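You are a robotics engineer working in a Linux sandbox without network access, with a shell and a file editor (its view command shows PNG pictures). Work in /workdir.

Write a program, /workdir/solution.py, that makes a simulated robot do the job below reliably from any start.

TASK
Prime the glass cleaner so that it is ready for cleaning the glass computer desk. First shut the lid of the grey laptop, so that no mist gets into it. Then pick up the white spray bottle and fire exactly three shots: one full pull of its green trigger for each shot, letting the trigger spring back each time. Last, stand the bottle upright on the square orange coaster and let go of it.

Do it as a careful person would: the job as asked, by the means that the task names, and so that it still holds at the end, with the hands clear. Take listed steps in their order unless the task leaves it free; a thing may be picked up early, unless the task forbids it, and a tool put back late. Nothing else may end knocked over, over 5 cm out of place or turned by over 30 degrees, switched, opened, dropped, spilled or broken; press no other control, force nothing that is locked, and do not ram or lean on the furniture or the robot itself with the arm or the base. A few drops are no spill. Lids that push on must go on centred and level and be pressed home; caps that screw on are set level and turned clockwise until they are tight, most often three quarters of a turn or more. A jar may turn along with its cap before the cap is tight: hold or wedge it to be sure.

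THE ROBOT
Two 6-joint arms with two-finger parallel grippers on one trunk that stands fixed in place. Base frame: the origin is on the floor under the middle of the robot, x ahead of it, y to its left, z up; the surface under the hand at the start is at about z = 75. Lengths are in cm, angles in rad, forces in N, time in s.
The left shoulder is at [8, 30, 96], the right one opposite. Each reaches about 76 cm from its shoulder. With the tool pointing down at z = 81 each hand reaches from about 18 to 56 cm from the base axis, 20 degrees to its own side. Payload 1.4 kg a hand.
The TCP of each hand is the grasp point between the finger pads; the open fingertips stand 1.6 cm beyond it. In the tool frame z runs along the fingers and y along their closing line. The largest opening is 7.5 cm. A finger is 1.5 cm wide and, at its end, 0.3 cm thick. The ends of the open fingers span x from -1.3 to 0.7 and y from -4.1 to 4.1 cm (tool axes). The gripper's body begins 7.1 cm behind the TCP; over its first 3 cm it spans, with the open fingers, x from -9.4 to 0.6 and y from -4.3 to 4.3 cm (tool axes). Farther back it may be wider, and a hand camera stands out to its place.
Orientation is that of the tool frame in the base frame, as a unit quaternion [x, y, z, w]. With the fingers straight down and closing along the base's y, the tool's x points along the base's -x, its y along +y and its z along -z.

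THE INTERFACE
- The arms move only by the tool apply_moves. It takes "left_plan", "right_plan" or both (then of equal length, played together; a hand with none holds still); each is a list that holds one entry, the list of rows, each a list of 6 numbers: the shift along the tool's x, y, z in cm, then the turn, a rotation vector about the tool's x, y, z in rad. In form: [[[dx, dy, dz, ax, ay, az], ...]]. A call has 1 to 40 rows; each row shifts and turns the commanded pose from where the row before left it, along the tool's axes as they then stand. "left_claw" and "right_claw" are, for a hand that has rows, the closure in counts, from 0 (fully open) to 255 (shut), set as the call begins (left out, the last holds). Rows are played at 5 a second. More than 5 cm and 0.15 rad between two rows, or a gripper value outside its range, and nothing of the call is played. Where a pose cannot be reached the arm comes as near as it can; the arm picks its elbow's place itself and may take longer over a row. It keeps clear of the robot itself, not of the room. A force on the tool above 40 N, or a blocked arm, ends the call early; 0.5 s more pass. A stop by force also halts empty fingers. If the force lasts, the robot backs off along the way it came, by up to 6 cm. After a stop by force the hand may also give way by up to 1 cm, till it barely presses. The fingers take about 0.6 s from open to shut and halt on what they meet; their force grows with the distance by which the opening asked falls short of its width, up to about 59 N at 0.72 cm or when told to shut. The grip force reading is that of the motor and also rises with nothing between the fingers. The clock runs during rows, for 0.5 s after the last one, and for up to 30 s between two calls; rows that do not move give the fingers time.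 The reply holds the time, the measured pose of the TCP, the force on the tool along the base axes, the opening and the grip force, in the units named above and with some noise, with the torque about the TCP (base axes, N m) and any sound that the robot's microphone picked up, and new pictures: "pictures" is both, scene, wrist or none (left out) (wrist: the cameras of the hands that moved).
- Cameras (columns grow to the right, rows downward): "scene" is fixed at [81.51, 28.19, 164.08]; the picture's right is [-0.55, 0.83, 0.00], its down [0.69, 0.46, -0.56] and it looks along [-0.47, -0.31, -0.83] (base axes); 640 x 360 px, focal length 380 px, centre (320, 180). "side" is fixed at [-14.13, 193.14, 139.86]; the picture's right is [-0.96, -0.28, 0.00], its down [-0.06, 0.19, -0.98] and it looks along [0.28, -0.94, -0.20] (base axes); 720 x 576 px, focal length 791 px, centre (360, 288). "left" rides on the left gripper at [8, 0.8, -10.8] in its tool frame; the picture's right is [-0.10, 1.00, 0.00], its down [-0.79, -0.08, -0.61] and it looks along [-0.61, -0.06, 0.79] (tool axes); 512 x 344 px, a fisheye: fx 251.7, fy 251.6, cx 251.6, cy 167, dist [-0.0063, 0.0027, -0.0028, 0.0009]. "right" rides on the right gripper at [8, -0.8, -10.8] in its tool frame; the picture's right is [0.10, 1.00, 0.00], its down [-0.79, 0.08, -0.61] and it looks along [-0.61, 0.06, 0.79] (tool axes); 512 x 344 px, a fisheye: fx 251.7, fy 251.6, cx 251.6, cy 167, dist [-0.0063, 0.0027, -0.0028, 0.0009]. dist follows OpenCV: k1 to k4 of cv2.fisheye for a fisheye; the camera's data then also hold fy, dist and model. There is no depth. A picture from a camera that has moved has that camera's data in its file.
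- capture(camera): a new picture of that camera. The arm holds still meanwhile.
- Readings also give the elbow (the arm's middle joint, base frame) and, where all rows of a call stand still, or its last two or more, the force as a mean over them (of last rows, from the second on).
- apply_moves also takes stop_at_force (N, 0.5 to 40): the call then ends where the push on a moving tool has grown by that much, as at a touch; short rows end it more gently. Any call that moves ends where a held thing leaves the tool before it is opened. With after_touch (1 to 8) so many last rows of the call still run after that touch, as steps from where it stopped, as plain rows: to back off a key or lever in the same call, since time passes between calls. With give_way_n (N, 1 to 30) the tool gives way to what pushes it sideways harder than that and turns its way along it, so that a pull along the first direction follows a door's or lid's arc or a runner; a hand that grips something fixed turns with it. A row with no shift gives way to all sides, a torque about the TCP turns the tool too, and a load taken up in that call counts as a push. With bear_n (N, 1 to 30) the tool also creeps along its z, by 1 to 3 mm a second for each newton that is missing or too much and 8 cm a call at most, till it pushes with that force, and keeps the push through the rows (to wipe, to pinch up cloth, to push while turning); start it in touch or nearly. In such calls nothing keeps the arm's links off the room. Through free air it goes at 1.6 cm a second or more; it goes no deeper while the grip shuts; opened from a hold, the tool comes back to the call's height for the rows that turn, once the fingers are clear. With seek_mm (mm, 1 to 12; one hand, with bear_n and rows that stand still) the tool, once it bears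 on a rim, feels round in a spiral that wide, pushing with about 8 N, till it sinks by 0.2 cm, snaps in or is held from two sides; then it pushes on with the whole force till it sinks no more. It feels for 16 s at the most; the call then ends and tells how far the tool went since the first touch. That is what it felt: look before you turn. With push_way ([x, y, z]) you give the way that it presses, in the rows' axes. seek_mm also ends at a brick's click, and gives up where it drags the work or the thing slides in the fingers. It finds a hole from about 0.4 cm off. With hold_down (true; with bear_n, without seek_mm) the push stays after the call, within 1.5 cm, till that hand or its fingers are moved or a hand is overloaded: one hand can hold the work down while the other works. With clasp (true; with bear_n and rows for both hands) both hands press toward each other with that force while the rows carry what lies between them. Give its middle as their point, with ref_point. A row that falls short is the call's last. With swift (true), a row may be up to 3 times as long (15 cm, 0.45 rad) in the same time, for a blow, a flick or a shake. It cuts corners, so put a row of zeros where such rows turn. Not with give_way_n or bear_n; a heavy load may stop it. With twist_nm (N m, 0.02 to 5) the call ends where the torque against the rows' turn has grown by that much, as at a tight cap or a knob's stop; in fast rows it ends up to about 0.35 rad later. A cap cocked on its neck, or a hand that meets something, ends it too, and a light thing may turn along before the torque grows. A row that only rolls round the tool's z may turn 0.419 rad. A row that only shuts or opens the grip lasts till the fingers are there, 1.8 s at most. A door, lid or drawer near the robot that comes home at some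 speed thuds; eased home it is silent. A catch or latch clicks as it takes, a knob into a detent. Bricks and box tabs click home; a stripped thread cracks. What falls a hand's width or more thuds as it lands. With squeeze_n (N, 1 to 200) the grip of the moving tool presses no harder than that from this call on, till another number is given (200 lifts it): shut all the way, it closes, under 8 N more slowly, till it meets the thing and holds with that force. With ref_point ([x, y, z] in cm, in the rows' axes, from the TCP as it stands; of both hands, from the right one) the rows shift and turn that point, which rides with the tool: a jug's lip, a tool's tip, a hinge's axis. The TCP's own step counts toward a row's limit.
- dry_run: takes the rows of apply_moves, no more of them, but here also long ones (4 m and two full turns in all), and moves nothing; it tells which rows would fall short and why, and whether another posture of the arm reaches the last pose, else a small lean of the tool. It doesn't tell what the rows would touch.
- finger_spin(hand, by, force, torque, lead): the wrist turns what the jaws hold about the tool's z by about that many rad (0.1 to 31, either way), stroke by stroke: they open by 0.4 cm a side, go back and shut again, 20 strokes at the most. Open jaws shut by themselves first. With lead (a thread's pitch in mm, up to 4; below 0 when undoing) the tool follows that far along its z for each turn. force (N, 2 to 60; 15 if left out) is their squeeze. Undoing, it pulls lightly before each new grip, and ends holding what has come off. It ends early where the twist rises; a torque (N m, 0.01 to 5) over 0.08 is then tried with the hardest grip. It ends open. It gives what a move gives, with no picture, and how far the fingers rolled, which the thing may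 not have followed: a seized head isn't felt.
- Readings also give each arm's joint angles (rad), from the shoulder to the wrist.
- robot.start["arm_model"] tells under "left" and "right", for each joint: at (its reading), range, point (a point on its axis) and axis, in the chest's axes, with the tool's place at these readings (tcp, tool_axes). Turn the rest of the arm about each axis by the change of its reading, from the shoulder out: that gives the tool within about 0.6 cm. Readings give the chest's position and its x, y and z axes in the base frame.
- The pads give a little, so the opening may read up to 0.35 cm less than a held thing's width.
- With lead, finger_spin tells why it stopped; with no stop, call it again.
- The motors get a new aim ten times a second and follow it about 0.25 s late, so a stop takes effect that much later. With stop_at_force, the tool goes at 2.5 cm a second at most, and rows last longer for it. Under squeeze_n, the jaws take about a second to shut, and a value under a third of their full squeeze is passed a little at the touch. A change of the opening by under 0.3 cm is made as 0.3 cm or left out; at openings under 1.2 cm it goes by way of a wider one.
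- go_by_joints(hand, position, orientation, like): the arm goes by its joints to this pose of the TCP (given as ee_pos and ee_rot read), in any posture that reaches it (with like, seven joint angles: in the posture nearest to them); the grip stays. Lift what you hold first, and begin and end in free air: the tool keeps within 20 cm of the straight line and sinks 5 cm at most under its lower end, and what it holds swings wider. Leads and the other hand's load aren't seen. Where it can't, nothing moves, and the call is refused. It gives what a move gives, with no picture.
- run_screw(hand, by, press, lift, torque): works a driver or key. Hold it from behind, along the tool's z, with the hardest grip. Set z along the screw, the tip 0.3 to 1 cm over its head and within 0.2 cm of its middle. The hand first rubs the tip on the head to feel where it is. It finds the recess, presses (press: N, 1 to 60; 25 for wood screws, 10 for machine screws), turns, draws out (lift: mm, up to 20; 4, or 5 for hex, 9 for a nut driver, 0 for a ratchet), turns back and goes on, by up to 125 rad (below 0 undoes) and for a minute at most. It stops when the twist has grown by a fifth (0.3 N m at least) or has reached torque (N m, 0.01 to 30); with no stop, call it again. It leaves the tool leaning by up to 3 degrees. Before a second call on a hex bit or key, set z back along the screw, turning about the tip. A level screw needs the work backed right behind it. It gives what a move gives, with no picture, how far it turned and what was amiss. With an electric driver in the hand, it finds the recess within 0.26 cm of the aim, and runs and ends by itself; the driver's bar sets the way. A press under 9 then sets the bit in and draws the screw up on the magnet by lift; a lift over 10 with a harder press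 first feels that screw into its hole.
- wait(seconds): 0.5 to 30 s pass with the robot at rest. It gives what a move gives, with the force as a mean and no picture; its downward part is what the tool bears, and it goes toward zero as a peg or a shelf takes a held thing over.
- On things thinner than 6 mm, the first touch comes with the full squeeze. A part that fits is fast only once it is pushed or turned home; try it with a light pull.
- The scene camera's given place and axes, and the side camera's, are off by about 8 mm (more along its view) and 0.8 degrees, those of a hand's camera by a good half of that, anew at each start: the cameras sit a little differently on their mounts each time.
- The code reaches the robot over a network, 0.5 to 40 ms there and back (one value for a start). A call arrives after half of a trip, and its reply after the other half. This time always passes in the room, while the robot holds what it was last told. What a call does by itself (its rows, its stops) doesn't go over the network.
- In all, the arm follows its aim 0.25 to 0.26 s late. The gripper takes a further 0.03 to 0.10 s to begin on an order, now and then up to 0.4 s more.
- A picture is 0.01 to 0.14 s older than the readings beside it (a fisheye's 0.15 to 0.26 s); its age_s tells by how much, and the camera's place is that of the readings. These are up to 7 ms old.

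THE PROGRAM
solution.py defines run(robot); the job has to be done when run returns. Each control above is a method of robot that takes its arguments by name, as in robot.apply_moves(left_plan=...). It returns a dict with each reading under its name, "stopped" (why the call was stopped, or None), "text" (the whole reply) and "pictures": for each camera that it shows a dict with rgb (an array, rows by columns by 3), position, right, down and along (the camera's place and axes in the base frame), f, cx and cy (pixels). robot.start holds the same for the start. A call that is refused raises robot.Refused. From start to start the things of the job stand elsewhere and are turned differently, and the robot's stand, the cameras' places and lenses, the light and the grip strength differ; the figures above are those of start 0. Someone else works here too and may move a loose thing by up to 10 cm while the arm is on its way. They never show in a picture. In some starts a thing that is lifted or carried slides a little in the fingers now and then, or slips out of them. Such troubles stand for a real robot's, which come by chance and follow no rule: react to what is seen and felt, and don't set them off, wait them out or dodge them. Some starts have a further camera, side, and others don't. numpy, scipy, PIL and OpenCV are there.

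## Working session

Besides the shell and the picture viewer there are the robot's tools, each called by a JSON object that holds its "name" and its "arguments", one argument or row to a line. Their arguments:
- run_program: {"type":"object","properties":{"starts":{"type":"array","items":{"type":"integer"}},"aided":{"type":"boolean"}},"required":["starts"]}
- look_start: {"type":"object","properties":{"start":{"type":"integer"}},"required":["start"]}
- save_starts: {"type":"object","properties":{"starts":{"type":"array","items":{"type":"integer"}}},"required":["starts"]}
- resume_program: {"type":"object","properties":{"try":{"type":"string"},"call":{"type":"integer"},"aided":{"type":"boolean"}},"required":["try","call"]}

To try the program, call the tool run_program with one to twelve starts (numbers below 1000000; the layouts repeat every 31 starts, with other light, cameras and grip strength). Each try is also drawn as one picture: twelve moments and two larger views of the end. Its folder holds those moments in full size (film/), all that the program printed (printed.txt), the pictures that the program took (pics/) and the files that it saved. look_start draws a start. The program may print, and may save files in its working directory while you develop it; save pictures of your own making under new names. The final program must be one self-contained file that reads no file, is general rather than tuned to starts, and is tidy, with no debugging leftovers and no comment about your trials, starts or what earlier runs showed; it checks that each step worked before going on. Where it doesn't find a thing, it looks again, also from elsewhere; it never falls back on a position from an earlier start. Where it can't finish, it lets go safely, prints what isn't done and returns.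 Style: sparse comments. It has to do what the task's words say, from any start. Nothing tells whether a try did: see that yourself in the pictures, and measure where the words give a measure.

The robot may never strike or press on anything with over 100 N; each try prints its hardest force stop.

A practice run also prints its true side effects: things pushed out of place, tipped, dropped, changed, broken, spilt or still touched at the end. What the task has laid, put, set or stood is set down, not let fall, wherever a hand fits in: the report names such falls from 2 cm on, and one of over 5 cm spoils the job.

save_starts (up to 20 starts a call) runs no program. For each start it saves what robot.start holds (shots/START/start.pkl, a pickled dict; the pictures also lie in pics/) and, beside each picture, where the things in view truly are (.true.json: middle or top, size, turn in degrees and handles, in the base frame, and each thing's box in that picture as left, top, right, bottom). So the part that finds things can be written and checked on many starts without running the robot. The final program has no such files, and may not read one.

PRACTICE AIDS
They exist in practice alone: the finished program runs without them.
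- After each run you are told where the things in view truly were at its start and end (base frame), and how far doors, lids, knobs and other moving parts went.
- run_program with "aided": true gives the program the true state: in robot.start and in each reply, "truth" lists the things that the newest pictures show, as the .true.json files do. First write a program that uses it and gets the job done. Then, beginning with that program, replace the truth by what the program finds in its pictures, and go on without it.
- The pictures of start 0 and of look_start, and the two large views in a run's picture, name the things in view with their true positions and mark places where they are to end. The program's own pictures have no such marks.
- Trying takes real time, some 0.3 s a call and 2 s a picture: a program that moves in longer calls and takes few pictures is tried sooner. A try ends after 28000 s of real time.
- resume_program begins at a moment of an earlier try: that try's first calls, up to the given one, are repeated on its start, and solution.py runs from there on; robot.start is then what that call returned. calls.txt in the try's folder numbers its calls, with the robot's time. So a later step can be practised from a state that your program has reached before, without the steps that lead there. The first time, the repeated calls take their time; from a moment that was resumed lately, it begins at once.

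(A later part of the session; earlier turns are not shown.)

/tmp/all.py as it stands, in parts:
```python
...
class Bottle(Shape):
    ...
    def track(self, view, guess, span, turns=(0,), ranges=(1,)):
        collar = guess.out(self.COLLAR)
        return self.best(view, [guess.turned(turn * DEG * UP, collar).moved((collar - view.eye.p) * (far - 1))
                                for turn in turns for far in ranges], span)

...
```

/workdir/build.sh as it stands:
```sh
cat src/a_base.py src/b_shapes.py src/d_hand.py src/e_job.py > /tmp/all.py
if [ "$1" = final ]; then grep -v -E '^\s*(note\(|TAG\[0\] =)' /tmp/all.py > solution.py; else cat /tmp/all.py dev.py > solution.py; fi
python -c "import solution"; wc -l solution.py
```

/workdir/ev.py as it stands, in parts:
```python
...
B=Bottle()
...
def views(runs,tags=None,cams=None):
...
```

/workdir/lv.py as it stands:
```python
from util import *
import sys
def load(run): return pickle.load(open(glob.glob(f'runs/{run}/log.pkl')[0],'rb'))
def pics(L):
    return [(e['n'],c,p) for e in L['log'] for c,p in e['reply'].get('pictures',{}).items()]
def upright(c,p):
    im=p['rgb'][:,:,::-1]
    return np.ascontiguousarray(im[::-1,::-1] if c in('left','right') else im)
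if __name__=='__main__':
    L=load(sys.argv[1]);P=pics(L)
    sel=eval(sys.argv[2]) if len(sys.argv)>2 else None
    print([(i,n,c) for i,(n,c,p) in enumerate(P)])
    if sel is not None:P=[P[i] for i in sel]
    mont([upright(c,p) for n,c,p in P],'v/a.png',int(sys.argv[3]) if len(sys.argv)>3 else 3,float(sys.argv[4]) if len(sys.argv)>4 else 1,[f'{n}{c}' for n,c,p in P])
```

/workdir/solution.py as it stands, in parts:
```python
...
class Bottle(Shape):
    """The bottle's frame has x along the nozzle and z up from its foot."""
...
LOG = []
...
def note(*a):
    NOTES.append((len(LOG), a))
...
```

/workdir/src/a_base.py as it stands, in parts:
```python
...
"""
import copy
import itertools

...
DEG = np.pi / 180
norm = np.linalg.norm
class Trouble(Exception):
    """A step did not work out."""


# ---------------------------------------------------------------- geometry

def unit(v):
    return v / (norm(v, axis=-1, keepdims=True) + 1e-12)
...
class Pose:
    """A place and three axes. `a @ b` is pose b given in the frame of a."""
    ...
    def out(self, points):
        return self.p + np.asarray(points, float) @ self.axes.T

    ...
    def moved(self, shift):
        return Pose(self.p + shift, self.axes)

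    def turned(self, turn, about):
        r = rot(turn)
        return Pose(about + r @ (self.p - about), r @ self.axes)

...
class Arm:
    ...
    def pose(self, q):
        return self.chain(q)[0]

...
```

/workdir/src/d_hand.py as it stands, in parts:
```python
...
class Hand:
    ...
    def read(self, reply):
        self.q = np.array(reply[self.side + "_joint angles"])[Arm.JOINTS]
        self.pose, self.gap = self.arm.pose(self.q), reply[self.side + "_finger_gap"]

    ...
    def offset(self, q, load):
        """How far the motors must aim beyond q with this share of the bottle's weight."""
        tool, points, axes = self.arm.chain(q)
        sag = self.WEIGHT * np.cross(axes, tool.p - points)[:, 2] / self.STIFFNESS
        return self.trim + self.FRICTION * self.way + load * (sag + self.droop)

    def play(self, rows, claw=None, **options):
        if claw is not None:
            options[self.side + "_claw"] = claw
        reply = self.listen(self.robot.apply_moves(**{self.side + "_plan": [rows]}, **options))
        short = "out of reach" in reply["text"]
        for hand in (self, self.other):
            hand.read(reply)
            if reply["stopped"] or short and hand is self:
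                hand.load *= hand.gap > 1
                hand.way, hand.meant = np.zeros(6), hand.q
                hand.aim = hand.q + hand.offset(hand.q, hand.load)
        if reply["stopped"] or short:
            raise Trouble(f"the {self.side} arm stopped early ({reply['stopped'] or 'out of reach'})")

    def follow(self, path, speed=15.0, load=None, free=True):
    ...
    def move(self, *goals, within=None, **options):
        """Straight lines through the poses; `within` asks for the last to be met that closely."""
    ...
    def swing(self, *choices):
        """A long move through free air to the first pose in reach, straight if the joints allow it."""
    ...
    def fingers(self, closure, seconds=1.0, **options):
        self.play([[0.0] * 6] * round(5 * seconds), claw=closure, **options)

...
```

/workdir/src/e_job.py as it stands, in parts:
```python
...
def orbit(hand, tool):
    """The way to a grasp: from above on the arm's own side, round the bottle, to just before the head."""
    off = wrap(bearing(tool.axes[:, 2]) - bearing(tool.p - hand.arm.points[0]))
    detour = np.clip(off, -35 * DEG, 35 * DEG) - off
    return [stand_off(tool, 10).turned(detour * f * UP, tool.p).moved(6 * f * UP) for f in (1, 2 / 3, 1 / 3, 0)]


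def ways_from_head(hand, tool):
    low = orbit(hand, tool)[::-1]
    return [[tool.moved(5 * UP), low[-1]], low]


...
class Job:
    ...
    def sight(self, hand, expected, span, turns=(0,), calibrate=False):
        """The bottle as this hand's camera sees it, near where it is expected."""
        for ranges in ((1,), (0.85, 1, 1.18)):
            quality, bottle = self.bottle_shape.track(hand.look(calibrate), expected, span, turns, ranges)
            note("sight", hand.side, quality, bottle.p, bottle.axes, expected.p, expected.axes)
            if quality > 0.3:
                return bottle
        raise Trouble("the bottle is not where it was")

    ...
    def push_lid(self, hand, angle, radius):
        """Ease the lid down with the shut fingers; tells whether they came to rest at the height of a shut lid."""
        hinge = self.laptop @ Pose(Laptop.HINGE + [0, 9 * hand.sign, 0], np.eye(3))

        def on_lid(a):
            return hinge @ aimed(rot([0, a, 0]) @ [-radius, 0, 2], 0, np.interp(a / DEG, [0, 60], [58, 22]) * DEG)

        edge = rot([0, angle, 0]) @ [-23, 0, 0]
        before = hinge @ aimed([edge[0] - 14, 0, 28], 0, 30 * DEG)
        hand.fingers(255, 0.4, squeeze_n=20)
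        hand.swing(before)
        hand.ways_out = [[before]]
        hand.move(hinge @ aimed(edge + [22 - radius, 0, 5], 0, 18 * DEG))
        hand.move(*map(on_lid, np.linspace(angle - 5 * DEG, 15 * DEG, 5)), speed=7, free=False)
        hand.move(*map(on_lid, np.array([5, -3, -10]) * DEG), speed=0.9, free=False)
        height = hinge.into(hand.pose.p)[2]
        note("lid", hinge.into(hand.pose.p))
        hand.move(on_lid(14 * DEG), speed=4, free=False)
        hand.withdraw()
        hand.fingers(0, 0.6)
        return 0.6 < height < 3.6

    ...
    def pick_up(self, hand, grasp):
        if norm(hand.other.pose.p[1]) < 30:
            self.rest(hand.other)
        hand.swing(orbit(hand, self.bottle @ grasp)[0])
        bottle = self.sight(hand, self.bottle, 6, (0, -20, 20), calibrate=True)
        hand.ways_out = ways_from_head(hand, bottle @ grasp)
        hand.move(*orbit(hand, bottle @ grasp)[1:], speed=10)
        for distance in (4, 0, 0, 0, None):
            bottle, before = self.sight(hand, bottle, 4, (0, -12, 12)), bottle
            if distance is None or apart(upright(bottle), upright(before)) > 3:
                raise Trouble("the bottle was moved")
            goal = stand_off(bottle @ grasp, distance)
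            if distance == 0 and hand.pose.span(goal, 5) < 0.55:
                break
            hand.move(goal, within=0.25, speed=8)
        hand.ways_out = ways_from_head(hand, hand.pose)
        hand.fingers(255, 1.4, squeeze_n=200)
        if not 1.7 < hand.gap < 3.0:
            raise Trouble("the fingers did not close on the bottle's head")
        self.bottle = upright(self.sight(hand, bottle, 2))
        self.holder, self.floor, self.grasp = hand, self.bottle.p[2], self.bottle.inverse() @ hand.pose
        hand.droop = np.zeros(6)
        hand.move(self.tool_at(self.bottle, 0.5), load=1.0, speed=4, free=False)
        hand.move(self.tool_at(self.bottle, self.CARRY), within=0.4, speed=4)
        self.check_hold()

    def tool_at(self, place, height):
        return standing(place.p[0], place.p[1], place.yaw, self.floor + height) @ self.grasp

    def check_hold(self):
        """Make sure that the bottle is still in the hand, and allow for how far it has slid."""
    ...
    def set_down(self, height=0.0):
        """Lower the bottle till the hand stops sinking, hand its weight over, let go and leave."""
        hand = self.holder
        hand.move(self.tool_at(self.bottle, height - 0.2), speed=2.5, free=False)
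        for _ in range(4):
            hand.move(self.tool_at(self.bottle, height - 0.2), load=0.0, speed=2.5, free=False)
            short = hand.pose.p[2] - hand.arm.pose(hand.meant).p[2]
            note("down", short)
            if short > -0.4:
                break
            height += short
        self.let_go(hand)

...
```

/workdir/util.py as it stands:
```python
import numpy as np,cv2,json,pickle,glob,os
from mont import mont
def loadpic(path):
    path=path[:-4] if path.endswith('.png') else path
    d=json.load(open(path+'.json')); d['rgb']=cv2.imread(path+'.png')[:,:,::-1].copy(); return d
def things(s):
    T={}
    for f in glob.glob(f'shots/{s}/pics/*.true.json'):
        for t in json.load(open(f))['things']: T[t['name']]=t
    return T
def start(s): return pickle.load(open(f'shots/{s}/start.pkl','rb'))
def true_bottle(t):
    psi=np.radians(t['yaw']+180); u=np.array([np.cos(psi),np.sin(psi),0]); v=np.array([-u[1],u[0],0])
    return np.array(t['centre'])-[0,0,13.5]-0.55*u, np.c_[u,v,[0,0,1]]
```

View /workdir/v/a.png

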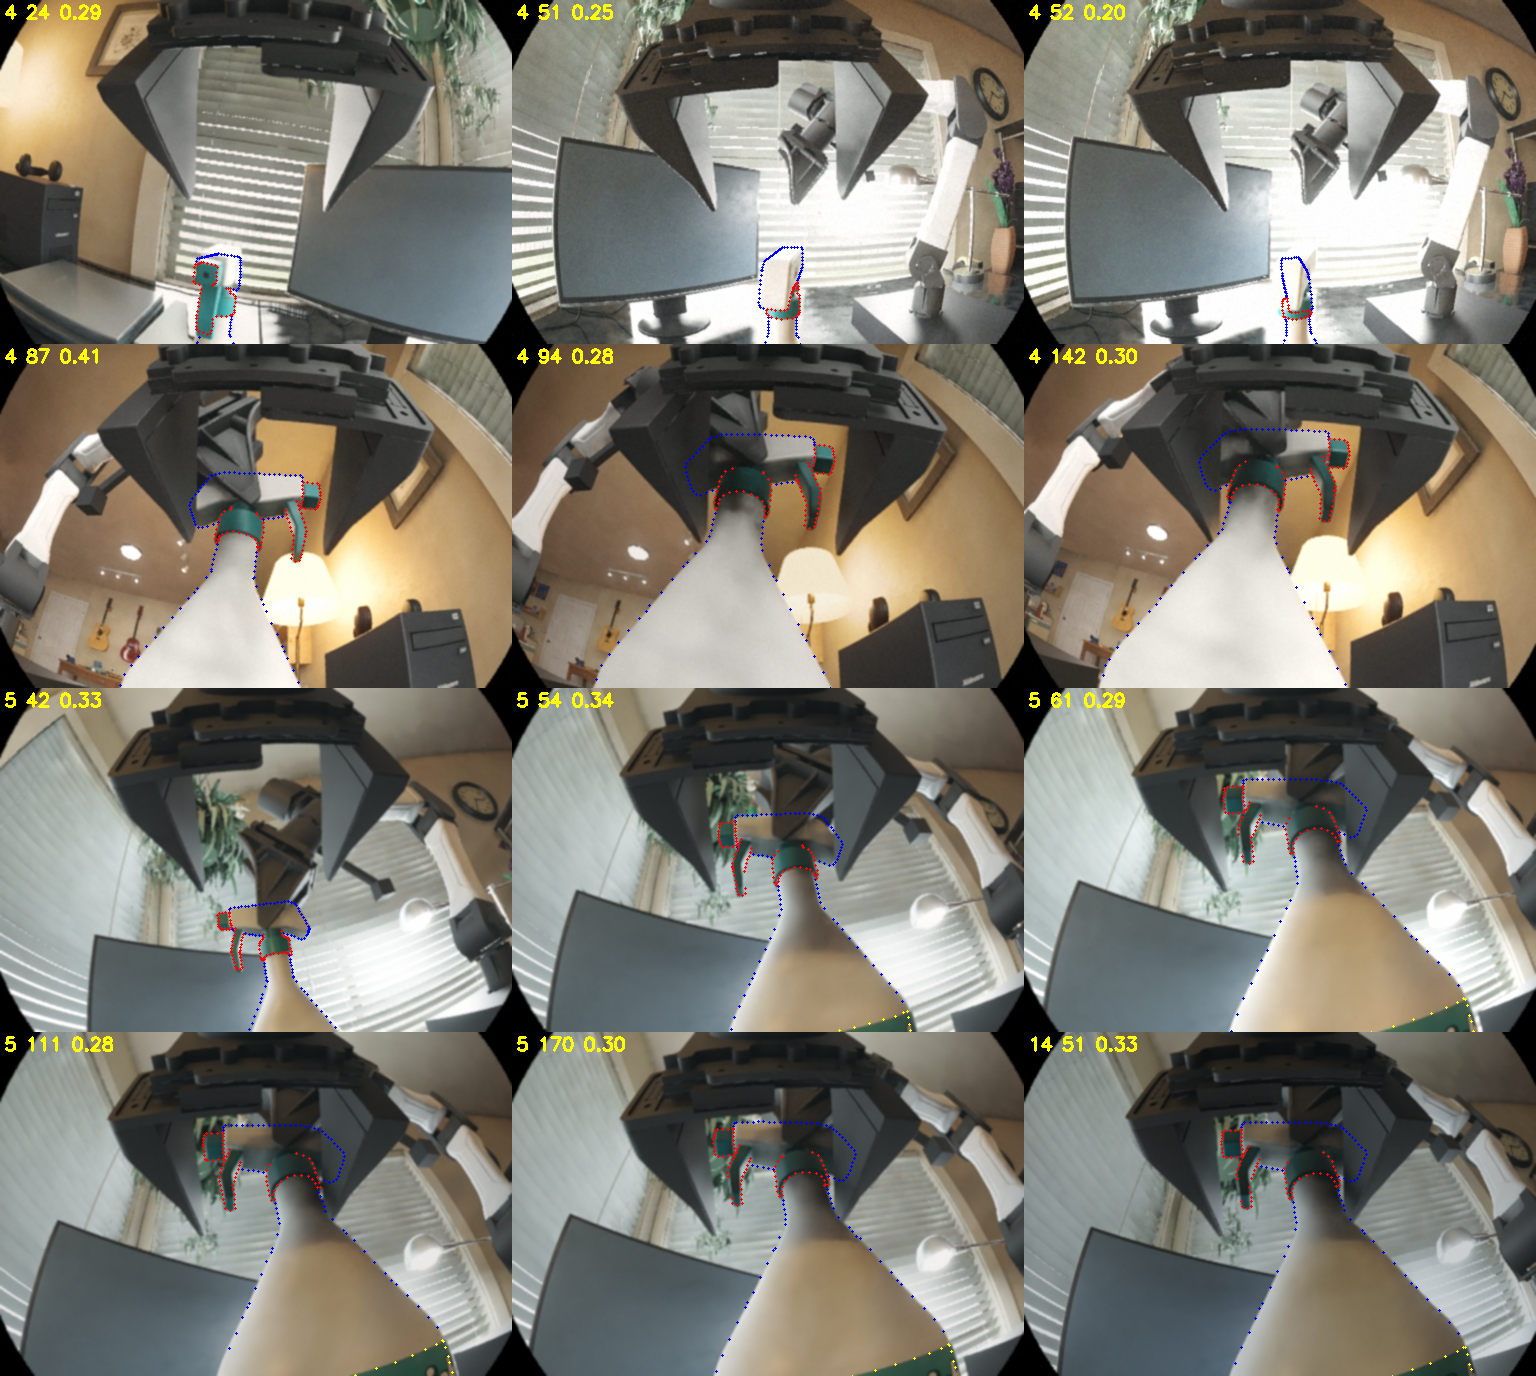

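```bash
cd /workdir && cat > t21.py <<'EOF'
from ev import *
L=load(sys.argv[1]);h=sys.argv[2];A=Arm(L['start'],h);a,b=int(sys.argv[3]),int(sys.argv[4])
last=None
for e in L['log'][a:b]:
    r=e['reply']
    if 'clock' in r:
        s=e['state'][h];q=np.array(r[h+'_joint angles'])[Arm.JOINTS]
        if last is not None and np.abs(last-s['aim']).max()<1e-9 and h+'_claw' not in e['kw']: continue
        last=s['aim']
        print(e['n'],e['tag'],e['kw'].get(h+'_claw',''),'ld %.1f'%s['load'],'aim-q',(s['aim']-q)/DEG,'trim',s['trim']/DEG,'droop',s['droop']/DEG,'dp',A.pose(s['aim']).p-A.pose(q).p,'z %.1f'%A.pose(q).p[2],r[h+'_ft_force'][2],(r['stopped'] or '')[:30])
EOF
python t21.py 010_start1 right 46 136
```

```text
48 take  ld 0.0 aim-q [ 0.36  0.14 -0.13 -0.   -0.58 -0.13] trim [ 0.16 -0.02  0.26 -0.32  0.15  0.28] droop [0. 0. 0. 0. 0. 0.] dp [-0.06  0.3   0.11] z 107.9 0.9 
50 take  ld 0.0 aim-q [-0.33  0.3  -0.4   0.35 -0.37 -0.37] trim [ 0.21 -0.26  0.29  0.35 -0.28  0.07] droop [0. 0. 0. 0. 0. 0.] dp [ 0.14 -0.1   0.12] z 102.8 -1.5 
52 take  ld 0.0 aim-q [ 0.34 -0.88  0.7  -0.73  0.77  0.74] trim [-0.18 -0.1   0.02  0.   -0.07 -0.17] droop [0. 0. 0. 0. 0. 0.] dp [-0.16  0.03  0.01] z 101.4 0.9 
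54 take  ld 0.0 aim-q [ 0.34 -0.08  0.06 -0.37  0.58  0.34] trim [ 0.19 -0.48  0.28 -0.38  0.47  0.54] droop [0. 0. 0. 0. 0. 0.] dp [ 0.04  0.1  -0.03] z 100.3 -3.4 
55 take  ld 0.0 aim-q [ 0.22 -0.08 -0.49  0.06 -0.1   0.11] trim [ 0.19 -0.48 -0.36 -0.02  0.28  0.14] droop [0. 0. 0. 0. 0. 0.] dp [0.05 0.18 0.35] z 100.8 -3.9 
57 take 255 ld 0.0 aim-q [ 0.22  0.03 -0.49  0.01  0.01  0.05] trim [ 0.07 -0.48 -0.07 -0.29  0.2   0.31] droop [0. 0. 0. 0. 0. 0.] dp [0.1  0.17 0.27] z 100.9 0.2 
59 take  ld 1.0 aim-q [ 0.22 -2.82 -2.46 -3.35 -3.37  0.23] trim [ 0.07 -0.48 -0.07 -0.29  0.2   0.31] droop [0. 0. 0. 0. 0. 0.] dp [0.78 1.1  4.27] z 101.1 -6.6 
60 take  ld 1.0 aim-q [ 0.22 -2.54 -2.78 -3.13 -3.48  0.23] trim [ 0.07 -0.48 -0.07 -0.29  0.2   0.31] droop [0. 0. 0. 0. 0. 0.] dp [0.61 1.08 4.28] z 103.6 -9.6 
62 spray  ld 1.0 aim-q [ 0.09 -1.48 -3.05 -6.56  2.49 -0.03] trim [ 0.07 -0.48 -0.07 -0.29  0.2   0.31] droop [ 0.    0.24 -0.33 -0.49 -0.52  0.17] dp [1.85 0.76 5.36] z 104.7 -9.2 
63 spray  ld 1.0 aim-q [ 0.06 -1.45 -2.17 -8.21  2.79 -0.57] trim [ 0.07 -0.48 -0.07 -0.29  0.2   0.31] droop [-0.13  0.55 -0.17 -1.6   0.87 -0.48] dp [2.05 0.74 5.19] z 104.6 -7.2 
64 spray  ld 1.0 aim-q [ 0.23 -1.55 -2.12 -8.24  2.58 -0.71] trim [ 0.07 -0.48 -0.07 -0.29  0.2   0.31] droop [ 0.14  0.57 -0.13 -2.55  1.18 -0.62] dp [1.9  0.85 5.25] z 104.8 -6.7 
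95 place  ld 1.0 aim-q [ 0.12 -2.28 -2.9  -7.78 -1.05 -0.73] trim [ 0.07 -0.48 -0.07 -0.29  0.2   0.31] droop [ 0.    0.48 -0.08 -2.58  0.96 -0.76] dp [0.99 1.82 7.22] z 103.4 -9.9 
96 place  ld 1.0 aim-q [-0.12 -2.26 -2.03 -7.53 -1.2  -0.57] trim [ 0.07 -0.48 -0.07 -0.29  0.2   0.31] droop [-0.1   0.9   0.07 -2.33 -0.39 -0.78] dp [1.04 1.58 6.37] z 103.0 -5.6 
99 place  ld 1.0 aim-q [-0.19 -1.95 -1.36 -8.1  -1.14 -0.55] trim [ 0.07 -0.48 -0.07 -0.29  0.2   0.31] droop [-0.04  0.92  0.11 -2.08 -0.55 -0.63] dp [1.16 1.59 5.77] z 101.9 -0.1 stopped in row 8 (right hand):
100 place  ld 1.0 aim-q [ 0.04 -0.98 -2.33 -7.58 -0.9  -0.67] trim [ 0.07 -0.48 -0.07 -0.29  0.2   0.31] droop [-0.04  0.92  0.11 -2.08 -0.55 -0.63] dp [1.22 1.9  5.43] z 101.9 3.2 
101 place  ld 0.0 aim-q [ 0.08  2.02 -1.86  1.21  0.2  -0.5 ] trim [ 0.07 -0.48 -0.07 -0.29  0.2   0.31] droop [-0.04  0.92  0.11 -2.08 -0.55 -0.63] dp [ 0.32  0.36 -0.9 ] z 101.6 7.9 
102 place 0 ld 0.0 aim-q [ 0.08 -0.73 -4.61 -6.18 -0.49 -0.27] trim [ 0.07 -0.48 -0.07 -0.29  0.2   0.31] droop [-0.04  0.92  0.11 -2.08 -0.55 -0.63] dp [2.13 2.94 5.78] z 94.9 0.3 
103 place  ld 0.0 aim-q [ -0.42  -5.34   3.55 -10.64  -2.2   -0.34] trim [ 0.07 -0.48 -0.07 -0.29  0.2   0.31] droop [-0.04  0.92  0.11 -2.08 -0.55 -0.63] dp [0.58 0.99 4.63] z 105.3 1.9 
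104 place  ld 0.0 aim-q [ -9.05  -6.04  16.1  -13.29 -15.69   2.5 ] trim [ -0.27  -4.94   3.13 -10.99  -1.9   -0.14] droop [-0.04  0.92  0.11 -2.08 -0.55 -0.63] dp [ 0.76  0.03 -3.92] z 115.8 -3.5 
107 take  ld 0.0 aim-q [ -0.04  -3.08   1.15 -11.27  -3.61   1.34] trim [ -8.9   -6.44  16.52 -13.64 -15.39   2.7 ] droop [-0.04  0.92  0.11 -2.08 -0.55 -0.63] dp [1.39 2.28 4.37] z 101.9 -1.2 
109 take  ld 0.0 aim-q [  0.    -4.43   2.29 -11.19  -1.24   0.49] trim [ -0.19  -3.48   1.57 -10.92  -3.31   1.54] droop [-0.04  0.92  0.11 -2.08 -0.55 -0.63] dp [0.87 1.46 5.28] z 103.8 2.2 
111 take  ld 0.0 aim-q [ 0.27 -2.87 -1.34 -8.42 -0.87  0.13] trim [ -0.15  -4.03   1.87 -10.84  -1.54   0.69] droop [-0.04  0.92  0.11 -2.08 -0.55 -0.63] dp [1.11 2.04 6.16] z 102.1 -1.4 
112 take  ld 0.0 aim-q [ 0.31 -3.19 -0.86 -8.06 -0.63 -0.29] trim [ 0.12 -3.27 -0.92 -8.77 -1.17 -0.07] droop [-0.04  0.92  0.11 -2.08 -0.55 -0.63] dp [0.93 1.75 6.02] z 103.0 -2.8 
113 take  ld 0.0 aim-q [ 0.29 -4.2   0.05 -8.1  -0.55 -0.3 ] trim [ 0.16 -3.59 -0.44 -8.41 -0.93 -0.09] droop [-0.04  0.92  0.11 -2.08 -0.55 -0.63] dp [0.74 1.46 6.22] z 102.7 1.2 
115 take  ld 0.0 aim-q [ 0.34 -2.36 -3.34 -6.27 -0.64 -0.06] trim [ 0.14 -3.8  -0.37 -8.45 -0.85 -0.1 ] droop [-0.04  0.92  0.11 -2.08 -0.55 -0.63] dp [1.01 2.04 6.7 ] z 101.5 -3.0 
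116 take  ld 0.0 aim-q [ 0.4  -2.3  -3.55 -6.21 -0.92 -0.22] trim [ 0.19 -2.76 -2.92 -6.62 -0.94 -0.26] droop [-0.04  0.92  0.11 -2.08 -0.55 -0.63] dp [0.9  2.11 6.77] z 101.8 -3.0 
118 take 255 ld 0.0 aim-q [ 0.4  -2.52 -3.32 -6.43 -0.92 -0.22] trim [ 0.25 -2.7  -3.13 -6.56 -0.62 -0.02] droop [-0.04  0.92  0.11 -2.08 -0.55 -0.63] dp [0.89 2.1  6.88] z 101.7 -0.1 
120 take  ld 1.0 aim-q [  0.23  -7.23  -2.15 -14.18  -2.02  -0.21] trim [ 0.25 -2.7  -3.13 -6.56 -0.62 -0.02] droop [0. 0. 0. 0. 0. 0.] dp [ 0.92  2.36 13.34] z 102.2 -10.6 
121 take  ld 1.0 aim-q [  0.28  -7.77  -1.23 -14.4   -1.96  -0.1 ] trim [ 0.25 -2.7  -3.13 -6.56 -0.62 -0.02] droop [0. 0. 0. 0. 0. 0.] dp [ 0.49  1.91 13.21] z 104.7 -11.4 
125 place  ld 1.0 aim-q [ -0.11  -9.67  -0.19 -15.76  -2.34   0.06] trim [ 0.25 -2.7  -3.13 -6.56 -0.62 -0.02] droop [-0.11 -2.35  4.62 -3.47 -0.34  0.11] dp [ 0.65  1.63 14.69] z 102.7 -4.4 
126 place  ld 1.0 aim-q [ -0.1  -10.04  -0.09 -16.25  -2.7    0.21] trim [ 0.25 -2.7  -3.13 -6.56 -0.62 -0.02] droop [-0.21 -3.46  4.83 -4.14 -0.7   0.27] dp [ 0.38  1.49 15.19] z 103.4 -10.1 
127 place  ld 1.0 aim-q [ -0.08 -10.12   0.01 -16.46  -2.66   0.14] trim [ 0.25 -2.7  -3.13 -6.56 -0.62 -0.02] droop [-0.2  -3.83  4.93 -4.63 -1.06  0.03] dp [ 0.3   1.39 15.3 ] z 103.8 -6.3 
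130 place  ld 1.0 aim-q [ -0.16  -9.2   -0.6  -16.51  -2.87   0.26] trim [ 0.25 -2.7  -3.13 -6.56 -0.62 -0.02] droop [-0.18 -3.92  5.03 -4.84 -1.02  0.35] dp [ 0.68  1.82 14.91] z 102.4 -4.9 
131 place  ld 0.0 aim-q [ 0.08 -2.92 -2.78 -8.06 -0.89 -0.1 ] trim [ 0.25 -2.7  -3.13 -6.56 -0.62 -0.02] droop [-0.18 -3.92  5.03 -4.84 -1.02  0.35] dp [1.36 2.1  7.3 ] z 101.8 -3.1 
132 place 0 ld 0.0 aim-q [ 0.08 -2.92 -2.78 -7.6  -0.89 -0.1 ] trim [ 0.25 -2.7  -3.13 -6.56 -0.62 -0.02] droop [-0.18 -3.92  5.03 -4.84 -1.02  0.35] dp [1.26 1.99 7.18] z 101.9 0.7 
133 place  ld 0.0 aim-q [ -0.73  -8.08   6.43 -11.04  -2.49   0.1 ] trim [ 0.25 -2.7  -3.13 -6.56 -0.62 -0.02] droop [-0.18 -3.92  5.03 -4.84 -1.02  0.35] dp [-0.18 -0.04  5.25] z 110.7 2.1 
134 place  ld 0.0 aim-q [ -8.68  -5.97  15.78 -13.35 -15.41   2.94] trim [ -0.58  -7.68   6.01 -11.39  -2.19   0.3 ] droop [-0.18 -3.92  5.03 -4.84 -1.02  0.35] dp [ 0.97  0.24 -3.84] z 115.1 -6.3 
```

```bash
cd /workdir && grep -l "stopped" runs/*/printed.txt; for r in 007_start3 008_start3; do echo $r; cat runs/$r/printed.txt | cut -c1-220 | head -30; done; cat > t22.py <<'EOF'
from lv import *
for f in sorted(glob.glob('runs/00[789]*/log.pkl')):
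    L=pickle.load(open(f,'rb'));log=L['log']
    for i,e in enumerate(log):
        if e['reply'].get('stopped'):
            print(f,e['n'],e['reply']['stopped'])
            for k in log[max(0,i-2):i+6]:
                r=k['reply']
                if 'clock' in r: print('   ',k['n'],k['kw'],r['left_ee_pos'],r['right_ee_pos'],r['left_finger_gap'],r['right_finger_gap'])
EOF
python t22.py
```

```text
runs/003_start3/printed.txt
runs/007_start3/printed.txt
runs/010_start1/printed.txt
007_start3
left q 0.60 d collar [1.82 0.26 0.2 ] turn [-1.   0.3  3.7]
[-0.374  0.341 -0.417  0.004  0.005 -0.002]
right q 0.61 d collar [-0.18 -0.22 -1.7 ] turn [-1.5  1.5  0.1]
[-0.018  0.412 -0.329 -0.001  0.008  0.004]
grasp 6 q 0.44 d collar [ 0.15 -0.89 -1.6 ] turn [-3.5  1.2  4.9]
grasp 2 q 0.55 d collar [-0.01  0.14  0.33] turn [ 0.2  1.1 -4. ]
grasp 0 q 0.52 d collar [0.2  0.23 0.13] turn [-0.2  0.8  0.9]
grasp None q 0.49 d collar [ 0.06 -0.16  0.08] turn [ 0.1  0.1 -0.5]
in tool [ 0.06 -0.1  -0.1 ]
gap 2.38 51.8
shut q 0.51 d collar [ 0.02 -0.19  0.03] turn [0.7 0.1 0.3]
load ramp [-0.29 -0.33  0.38]
lift [-0.65 -0.38  2.08] [ 0.17 -0.29 -0.28 -2.01 -0.    0.29] [ 0.   -2.08 -2.29 -4.54  0.06 -0.03]
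lift [-0.11 -0.07  2.94]
lifted q 0.50 d collar [-0.08  0.02 -0.02] turn [0.1 0.  0.1]
{'centre': [42.4, -16.7, 91.2], 'yaw': -162.0, 'tilt': 1, 'foot_top_z': [77.6, 104.8]}
pinch 8 q 0.48 d collar [ 0.33 -0.41  1.52] turn [-0.7  1.6  2.8]
pinch 4 q 0.52 d collar [-0.57  0.95 -0.16] turn [ 1.4 -0.7 -3.4]
pinch 4 q 0.51 d collar [-0.14  0.03  0.03] turn [-0.2  0.2 -0.5]
pinch 0 q 0.52 d collar [ 0.16  0.15 -0.06] turn [0.3 0.1 0.4]
pinch None q 0.43 d collar [-0.08 -0.19  0.2 ] turn [-1.4  0.2  0. ]
{'centre': [40.7, -9.0, 91.6], 'yaw': -156.0, 'tilt': 2, 'foot_top_z': [78.0, 105.2]}
in bottle [ 1.82  0.71 19.25]
40 gap 6.3 0.1 trigger -0.0 [ 1.68  0.63 19.09]
60 gap 5.82 6.3 trigger 5.5 [ 1.62  0.61 19.2 ]
   # 48 ['heard: click'] stopped in row 2 (left hand): the held thing left the tool; the commanded pose is now the measured one
Traceback (most recent call last):
  File "solution.py", line 598, in run
    _run(TAP)
    ~~~~^^^^^
008_start3
255 {'squeeze_n': 25} 65.4 4.83 23.5 [20.0] [41.37, -8.53, 97.71] [41.32, -9.82, 102.48] None ['heard: click']
0 {} 67.4 7.5 0.0 [-0.0] [41.78, -8.34, 97.61] [41.12, -9.84, 102.32] None []
255 {'squeeze_n': 18} 72.3 4.83 14.9 [20.0] [41.44, -8.55, 97.69] [41.32, -9.84, 102.51] None ['heard: click']
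0 {} 74.2 7.5 0.1 [-0.0] [41.78, -8.35, 97.63] [41.15, -9.87, 102.37] None []
255 {'squeeze_n': 200} 76.5 4.68 50.2 [20.0] [41.5, -8.57, 97.74] [41.48, -9.83, 102.64] None ['heard: click']
0 {} 78.5 7.48 0.2 [-0.0] [41.9, -8.32, 97.64] [41.26, -9.82, 102.46] None []
110 {} 80.8 4.68 30.6 [20.0] [41.52, -8.52, 97.69] [41.47, -9.82, 102.63] None ['heard: click']
0 {} 82.7 7.48 0.0 [-0.0] [41.9, -8.31, 97.59] [41.28, -9.83, 102.45] None []
runs/007_start3/log.pkl 48 stopped in row 2 (left hand): the held thing left the tool; the commanded pose is now the measured one
    46 {'left_claw': 60} [41.57, -8.45, 97.66] [41.16, -9.8, 102.38] 5.82 2.38
    48 {'left_claw': 80} [40.62, -8.59, 96.56] [40.62, -10.11, 101.22] 5.03 2.38
```

```bash
cd /workdir && cat > t23.py <<'EOF'
from ev import *
rng=np.random.default_rng(0);res={}
for run in ('010_start1','010_start4','010_start5','010_start9','010_start14','010_start23'):
    L=load(run);N={i:a for i,a in L['notes'] if a[0]=='sight'}
    for r,n,tag,c,V,T in views([run]):
        if n in N and rng.random()<0.5:
            a=N[n];P=Pose(a[3],a[4]);t=rng.uniform(0,6.28);d=rng.uniform(5,10)
            E=P.moved([d*np.cos(t),d*np.sin(t),0])
            q,F=B.track(V,E,4,(0,-12,12),(0.85,1,1.18))
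            e=norm(F.out(B.COLLAR)-P.out(B.COLLAR));j=norm(F.out(B.COLLAR)-E.out(B.COLLAR))
            res.setdefault((tag,e<1),[]).append((round(float(q),2),round(float(e),1),round(float(j),1)))
for k,v in res.items(): print(k,len(v),sorted(v)[::-1][:14])
EOF
python t23.py
```

```text
('take', np.True_) 12 [(0.67, 0.1, 6.5), (0.66, 0.1, 5.2), (0.65, 0.1, 5.1), (0.6, 0.2, 7.7), (0.56, 0.0, 7.8), (0.56, 0.0, 5.4), (0.45, 0.1, 6.9), (0.44, 0.0, 6.0), (0.43, 0.2, 8.2), (0.42, 0.1, 5.0), (0.3, 0.3, 5.1), (0.29, 0.9, 6.8)]
('take', np.False_) 30 [(0.42, 1.5, 6.3), (0.39, 1.2, 5.2), (0.36, 2.1, 6.4), (0.36, 2.1, 3.8), (0.35, 3.0, 4.7), (0.32, 1.7, 3.9), (0.3, 8.3, 6.3), (0.29, 4.6, 4.7), (0.27, 4.3, 4.1), (0.25, 11.4, 7.1), (0.25, 1.8, 7.0), (0.21, 6.5, 5.4), (0.19, 2.0, 5.1), (0.16, 5.5, 3.0)]
('spray', np.False_) 19 [(0.25, 4.1, 5.9), (0.16, 4.6, 5.6), (0.15, 5.5, 5.8), (0.15, 2.6, 5.7), (0.13, 5.3, 5.7), (0.13, 5.1, 4.1), (0.12, 9.6, 6.7), (0.11, 5.4, 4.5), (0.11, 4.4, 6.9), (0.1, 10.2, 3.1), (0.09, 6.3, 3.5), (0.09, 5.7, 5.1), (0.09, 3.6, 7.2), (0.09, 2.9, 7.2)]
('place', np.False_) 2 [(0.12, 5.2, 4.4), (0.09, 11.2, 4.5)]
('spray', np.True_) 10 [(0.53, 0.0, 5.9), (0.52, 0.0, 6.6), (0.45, 0.0, 9.1), (0.45, 0.0, 5.3), (0.4, 0.0, 7.8), (0.36, 0.4, 6.7), (0.35, 0.1, 9.1), (0.35, 0.0, 5.3), (0.34, 0.2, 8.2), (0.22, 0.9, 4.9)]
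('place', np.True_) 2 [(0.65, 0.0, 5.3), (0.53, 0.0, 8.9)]
```

```bash
cd /workdir && cp -r src src_v1 && python - <<'EOF'
import re
def sub(f,a,b):
    s=open(f).read();assert s.count(a)==1,(f,a,s.count(a));open(f,'w').write(s.replace(a,b))
sub('src/a_base.py','''    """A step did not work out."""
''','''    """A step did not work out."""


class Stopped(Trouble):
    """A move ended before its last row."""
''')
sub('src/a_base.py','import copy\n','import contextlib\nimport copy\n')
sub('src/d_hand.py','''        short = "out of reach" in reply["text"]
        for hand in (self, self.other):
            hand.read(reply)
            if reply["stopped"] or short and hand is self:
                hand.load *= hand.gap > 1
                hand.way, hand.meant = np.zeros(6), hand.q
                hand.aim = hand.q + hand.offset(hand.q, hand.load)
        if reply["stopped"] or short:
            raise Trouble(f"the {self.side} arm stopped early ({reply['stopped'] or 'out of reach'})")
''','''        self.read(reply)
        self.other.read(reply)
        if reply["stopped"] or "out of reach" in reply["text"]:
            self.way, self.meant = np.zeros(6), self.q
            for hand in sorted((self, self.other), key=lambda hand: -hand.load):
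                hand.aim_anew()
            raise Stopped(f"the {self.side} arm stopped early ({reply['stopped'] or 'out of reach'})")

    def aim_anew(self):
        """A stop resets the commanded pose of both hands; set it again, so that rows start from a known pose."""
        self.load *= self.gap > 1
        self.aim = np.clip(self.meant + self.offset(self.meant, self.load), self.arm.low + 0.005, self.arm.high - 0.005)
        goal = self.arm.pose(self.aim)
        self.read(self.robot.go_by_joints(hand=self.side, position=goal.p.tolist(), like=np.insert(self.q, 2, 0).tolist(),
                                          orientation=Rotation.from_matrix(goal.axes).as_quat().tolist()))
''')
sub('src/e_job.py','''            if quality > 0.3:
                return bottle
''','''            if quality > min(0.34, 0.18 + 0.04 * norm(bottle.out(Bottle.COLLAR) - expected.out(Bottle.COLLAR))):
                return bottle
''')
sub('src/e_job.py','''"""The bottle as this hand's camera sees it, near where it is expected."""''','''"""The bottle as this hand's camera sees it. The farther from the expected place, the better the fit must be."""''')
sub('src/e_job.py','''        hand.swing(orbit(hand, self.bottle @ grasp)[0])
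        bottle = self.sight(hand, self.bottle, 6, (0, -20, 20), calibrate=True)
        hand.ways_out = ways_from_head(hand, bottle @ grasp)
        hand.move(*orbit(hand, bottle @ grasp)[1:], speed=10)
        for distance in (4, 0, 0, 0, None):
            bottle, before''','''        above = orbit(hand, self.bottle @ grasp)[0]
        hand.swing(*(above.turned(steeper * DEG * above.axes[:, 1], above.p) for steeper in (22, 11, 0)))
        bottle = self.sight(hand, self.bottle, 6, (0, -20, 20), calibrate=True)
        hand.ways_out = [[above]]
        hand.move(*orbit(hand, bottle @ grasp)[1:], speed=10)
        for distance in (4, 0, 0, 0, None):
            hand.ways_out = ways_from_head(hand, hand.pose)
            bottle, before''')
sub('src/e_job.py','''            hand.move(goal, within=0.25, speed=8)
        hand.ways_out = ways_from_head(hand, hand.pose)
        hand.fingers(255, 1.4''','''            hand.move(goal, within=0.25, speed=8)
        hand.fingers(255, 1.4''')
sub('src/e_job.py','''        hand.move(self.tool_at(self.bottle, height - 0.2), speed=2.5, free=False)
        for _ in range(4):
            hand.move(self.tool_at(self.bottle, height - 0.2), load=0.0, speed=2.5, free=False)
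            short = hand.pose.p[2] - hand.arm.pose(hand.meant).p[2]
            note("down", short)
            if short > -0.4:
                break
            height += short
''','''        with contextlib.suppress(Stopped):
            hand.move(self.tool_at(self.bottle, height + 0.3), speed=2.5, free=False)
        for _ in range(4):
            goal = self.tool_at(self.bottle, height - 0.2)
            with contextlib.suppress(Stopped):
                hand.move(goal, load=0.0, speed=2.5, free=False)
            short = hand.pose.p[2] - goal.p[2]
            note("down", short)
            if short > -0.4 and hand.load == 0:
                break
            height += short
''')
sub('src/e_job.py','speed=0.9','speed=0.45')
EOF
sh build.sh && cat >> solution.py <<'EOF'

_spray = Job.spray
def spray(self):
    h = self.holder; o = h.other
    print('before', h.pose.p, o.pose.p)
    try: o.play([[0, 0, -1.0, 0, 0, 0]] * 6, stop_at_force=0.5)
    except Stopped as e: print(e)
    print('after', h.pose.p, o.pose.p, 'meant', h.arm.pose(h.meant).p, o.arm.pose(o.meant).p)
    print([(e['call'], e['reply']['clock'], e['reply'][h.side + '_ee_pos']) for e in LOG[-3:]])
    self.check_hold()
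    _spray(self)
Job.spray = spray
EOF
```

```text
1134 solution.py
```

{"name": "run_program", "arguments": {
  "starts": [1],
  "aided": true
}}

```text
start 1: the program ran to its end; ended at 242 s after 108 calls; force stops 0; side effects: none; picture: runs/011_start1/film.png
truly, at the start (base frame, cm): laptop lid middle [69.7, 14.7, 90.0], turned to 60.0 degrees (shut 0.0, open 115.0); spray bottle middle [39.0, -4.0, 88.5], turned -61.0 degrees; spray bottle trigger middle [37.2, -0.8, 97.5], turned to -0.0 degrees (shut 0.0, open 20.0); band coaster middle [40.0, 14.8, 75.2], turned 107.0 degrees; keyboard middle [34.0, 24.5, 66.9], turned -89.0 degrees; keyboard tray middle [36.8, 18.0, 65.2], slid to 21.0 (shut 0.0, open 24.0); desk sign middle [58.5, 51.0, 78.1], turned -94.0 degrees; laptop middle [64.0, 14.7, 78.9], turned -90.0 degrees; laptop stand middle [63.0, 14.5, 76.5], turned -90.0 degrees; monitor middle [63.0, -51.0, 96.2], turned -137.0 degrees; computer mouse middle [32.5, -5.5, 67.5], turned -70.0 degrees; note block middle [66.0, -11.0, 77.0], turned -93.0 degrees; mobile phone middle [69.0, -13.0, 79.4], turned -75.0 degrees; computer disc tray middle [76.5, 37.5, 95.3], slid to 0.0 (shut 0.0, open 13.5); computer middle [76.5, 47.5, 88.1], turned 0.0 degrees; headphones middle [76.5, 48.0, 104.4], turned -20.0 degrees
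truly, at the end (base frame, cm): laptop lid middle [64.1, 14.7, 80.3], turned to -0.0 degrees (shut 0.0, open 115.0); spray bottle middle [40.7, 15.2, 88.9], turned -132.0 degrees; spray bottle trigger middle [43.1, 17.9, 97.9], turned to -0.0 degrees (shut 0.0, open 20.0); band coaster middle [40.0, 14.8, 75.2], turned 107.0 degrees; monitor middle [63.0, -51.0, 96.2], turned -137.0 degrees; monitor power button middle [43.5, -66.8, 84.6], slid to -0.0 (shut 0.0, open 0.2)
truly, parts that move: laptop lid turns from 0 (shut) to 115 (open) degrees: 60 at the start, -0 to 60 on the way, -0 at the end; spray bottle trigger turns from 0 (shut) to 20 (open) degrees: -0 at the start, -0 to 20 on the way, -0 at the end; keyboard tray slides from 0 (shut) to 240 (open) mm: 210 at the start, 210 to 210 on the way, 210 at the end; computer disc tray slides from 0 (shut) to 135 (open) mm: 0 at the start, 0 to 0 on the way, 0 at the end; monitor power button slides from 0 (shut) to 2 (open) mm: -0 at the start, -0 to -0 on the way, -0 at the end
before [ 37.67477118 -10.85816189 103.99821415] [ 29.70077682  39.95491722 108.89206694]
   # 64 [] stopped in row 1 (left hand): the force on the tool changed by as much as was asked; the commanded pose now lies on the row's line, as far along as the tool got []
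the left arm stopped early (stopped in row 1 (left hand): the force on the tool changed by as much as was asked; the commanded pose now lies on the row's line, as far along as the tool got)
after [ 37.84361155 -10.80082579 103.78618283] [ 29.62344815  39.97275401 108.98542259] meant [ 37.67477118 -10.85816189 103.99821415] [ 29.61176614  39.9850492  108.94809549]
[('apply_moves', 152.7, [36.98, -11.98, 101.46]), ('go_by_joints', 153.5, [37.83, -10.83, 103.78]), ('go_by_joints', 154.2, [37.83, -10.82, 103.78])]
   # 100 [] stopped in row 6 (right hand): the arm was blocked; the commanded pose is now the measured one []
Done.
```

```bash
cd /workdir && python t21.py 011_start1 right 86 108; python - <<'EOF'
from lv import *
L=load('011_start1')
for e in L['log'][94:108]:
    r=e['reply']
    T={t['name']:t for t in r.get('truth',[])}
    print(e['n'],e['call'],r.get('clock'),r.get('right_ee_pos'),r.get('right_ft_force'),r.get('right_moment'),T.get('spray bottle',{}).get('foot_top_z'),T.get('spray bottle',{}).get('centre'),T.get('spray bottle',{}).get('tilt'))
EOF
```

```text
88 spray  ld 1.0 aim-q [ 0.05 -2.3  -2.05 -6.83  1.73 -0.61] trim [-0.04  0.16 -0.2  -0.17  0.15 -0.17] droop [-0.   -0.23  0.33 -2.14  1.11 -0.19] dp [1.49 0.66 5.13] z 104.9 -7.7 
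97 place  ld 1.0 aim-q [ 0.08 -2.28 -3.24 -7.35  0.42 -0.91] trim [-0.04  0.16 -0.2  -0.17  0.15 -0.17] droop [-0.   -0.23  0.33 -2.14  1.11 -0.19] dp [1.23 1.68 7.33] z 103.3 -9.9 
100 place  ld 1.0 aim-q [ 0.01 -2.24 -2.11 -8.06  0.76 -0.74] trim [-0.04  0.16 -0.2  -0.17  0.15 -0.17] droop [-0.04  0.27 -0.13 -1.95  0.25 -0.5 ] dp [1.37 1.63 6.64] z 101.9 -0.3 stopped in row 6 (right hand):
101 place  ld 1.0 aim-q [-0.07 -2.56 -2.65 -7.37  0.45 -0.6 ] trim [-0.04  0.16 -0.2  -0.17  0.15 -0.17] droop [-0.04  0.27 -0.13 -1.95  0.25 -0.5 ] dp [1.27 1.5  7.17] z 102.3 -11.0 
103 place  ld 0.0 aim-q [-0.1   0.41  0.81 -0.48  0.29  0.01] trim [-0.04  0.16 -0.2  -0.17  0.15 -0.17] droop [-0.04  0.27 -0.13 -1.95  0.25 -0.5 ] dp [ 0.1  -0.18 -0.84] z 101.9 5.5 
104 place 0 ld 0.0 aim-q [-0.1   0.41  0.86 -0.48  0.41  0.01] trim [-0.04  0.16 -0.2  -0.17  0.15 -0.17] droop [-0.04  0.27 -0.13 -1.95  0.25 -0.5 ] dp [ 0.11 -0.22 -0.88] z 101.9 0.6 
105 place  ld 0.0 aim-q [ 0.23 -0.83  0.55  0.49  0.49  0.2 ] trim [-0.04  0.16 -0.2  -0.17  0.15 -0.17] droop [-0.04  0.27 -0.13 -1.95  0.25 -0.5 ] dp [-0.29 -0.37  0.08] z 109.8 1.3 
106 place  ld 0.0 aim-q [-0.12 -0.09 -0.19  0.13 -0.43 -0.06] trim [ 0.08 -0.43  0.13  0.14  0.19  0.  ] droop [-0.04  0.27 -0.13 -1.95  0.25 -0.5 ] dp [-0.    0.08  0.14] z 109.0 -3.3 
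95 capture None None None None [78.5, 105.9] [39.0, -13.1, 92.2] 4
96 apply_moves 212.7 [37.67, -11.98, 104.8] [0.9, 1.7, -7.1] [0.1, 0.06, -0.02] [78.5, 105.9] [38.9, -13.1, 92.2] 4
97 apply_moves 219.2 [38.49, 15.93, 103.27] [-4.7, -5.3, -9.9] [0.17, 0.03, -0.02] [76.3, 103.7] [39.9, 15.4, 90.0] 4
98 capture None None None None [76.3, 103.7] [39.9, 15.4, 90.0] 4
99 capture None None None None [76.3, 103.7] [39.9, 15.4, 90.0] 4
100 apply_moves 222.9 [38.49, 16.07, 101.91] [0.1, 0.7, -0.3] [0.01, 0.0, 0.05] [75.3, 102.6] [40.0, 15.7, 89.0] 4
101 go_by_joints 223.6 [38.56, 16.14, 102.23] [-4.9, -8.5, -11.0] [0.24, -0.04, 0.04] [75.3, 102.6] [40.0, 15.7, 89.0] 4
102 go_by_joints 224.4 [38.61, 16.1, 102.25] [-2.2, -2.9, -9.2] [0.13, -0.02, 0.0] [75.3, 102.6] [40.0, 15.7, 89.0] 4
103 apply_moves 227.5 [38.52, 16.14, 101.88] [2.6, 3.6, 5.5] [-0.27, 0.31, 0.02] [75.3, 102.6] [40.1, 15.7, 89.0] 3
104 apply_moves 230.3 [38.53, 16.14, 101.91] [0.5, -0.9, 0.6] [-0.04, -0.01, -0.02] [75.4, 102.4] [40.7, 15.2, 88.9] 0
105 apply_moves 234.1 [32.05, 8.95, 109.82] [1.9, 3.6, 1.3] [0.02, -0.02, 0.06] [75.4, 102.4] [40.7, 15.2, 88.9] 0
106 apply_moves 240.1 [29.86, -40.0, 108.94] [-1.5, 0.9, -3.3] [-0.04, 0.04, -0.03] [75.4, 102.4] [40.7, 15.2, 88.9] 0
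107 capture None None None None [75.4, 102.4] [40.7, 15.2, 88.9] 0
108 apply_moves 242.3 [29.87, -40.01, 108.95] [-1.4, 1.1, -1.9] [0.0, -0.03, -0.07] [75.4, 102.4] [40.7, 15.2, 88.9] 0
```

```bash
cd /workdir && sh build.sh
```

```text
1134 solution.py
```

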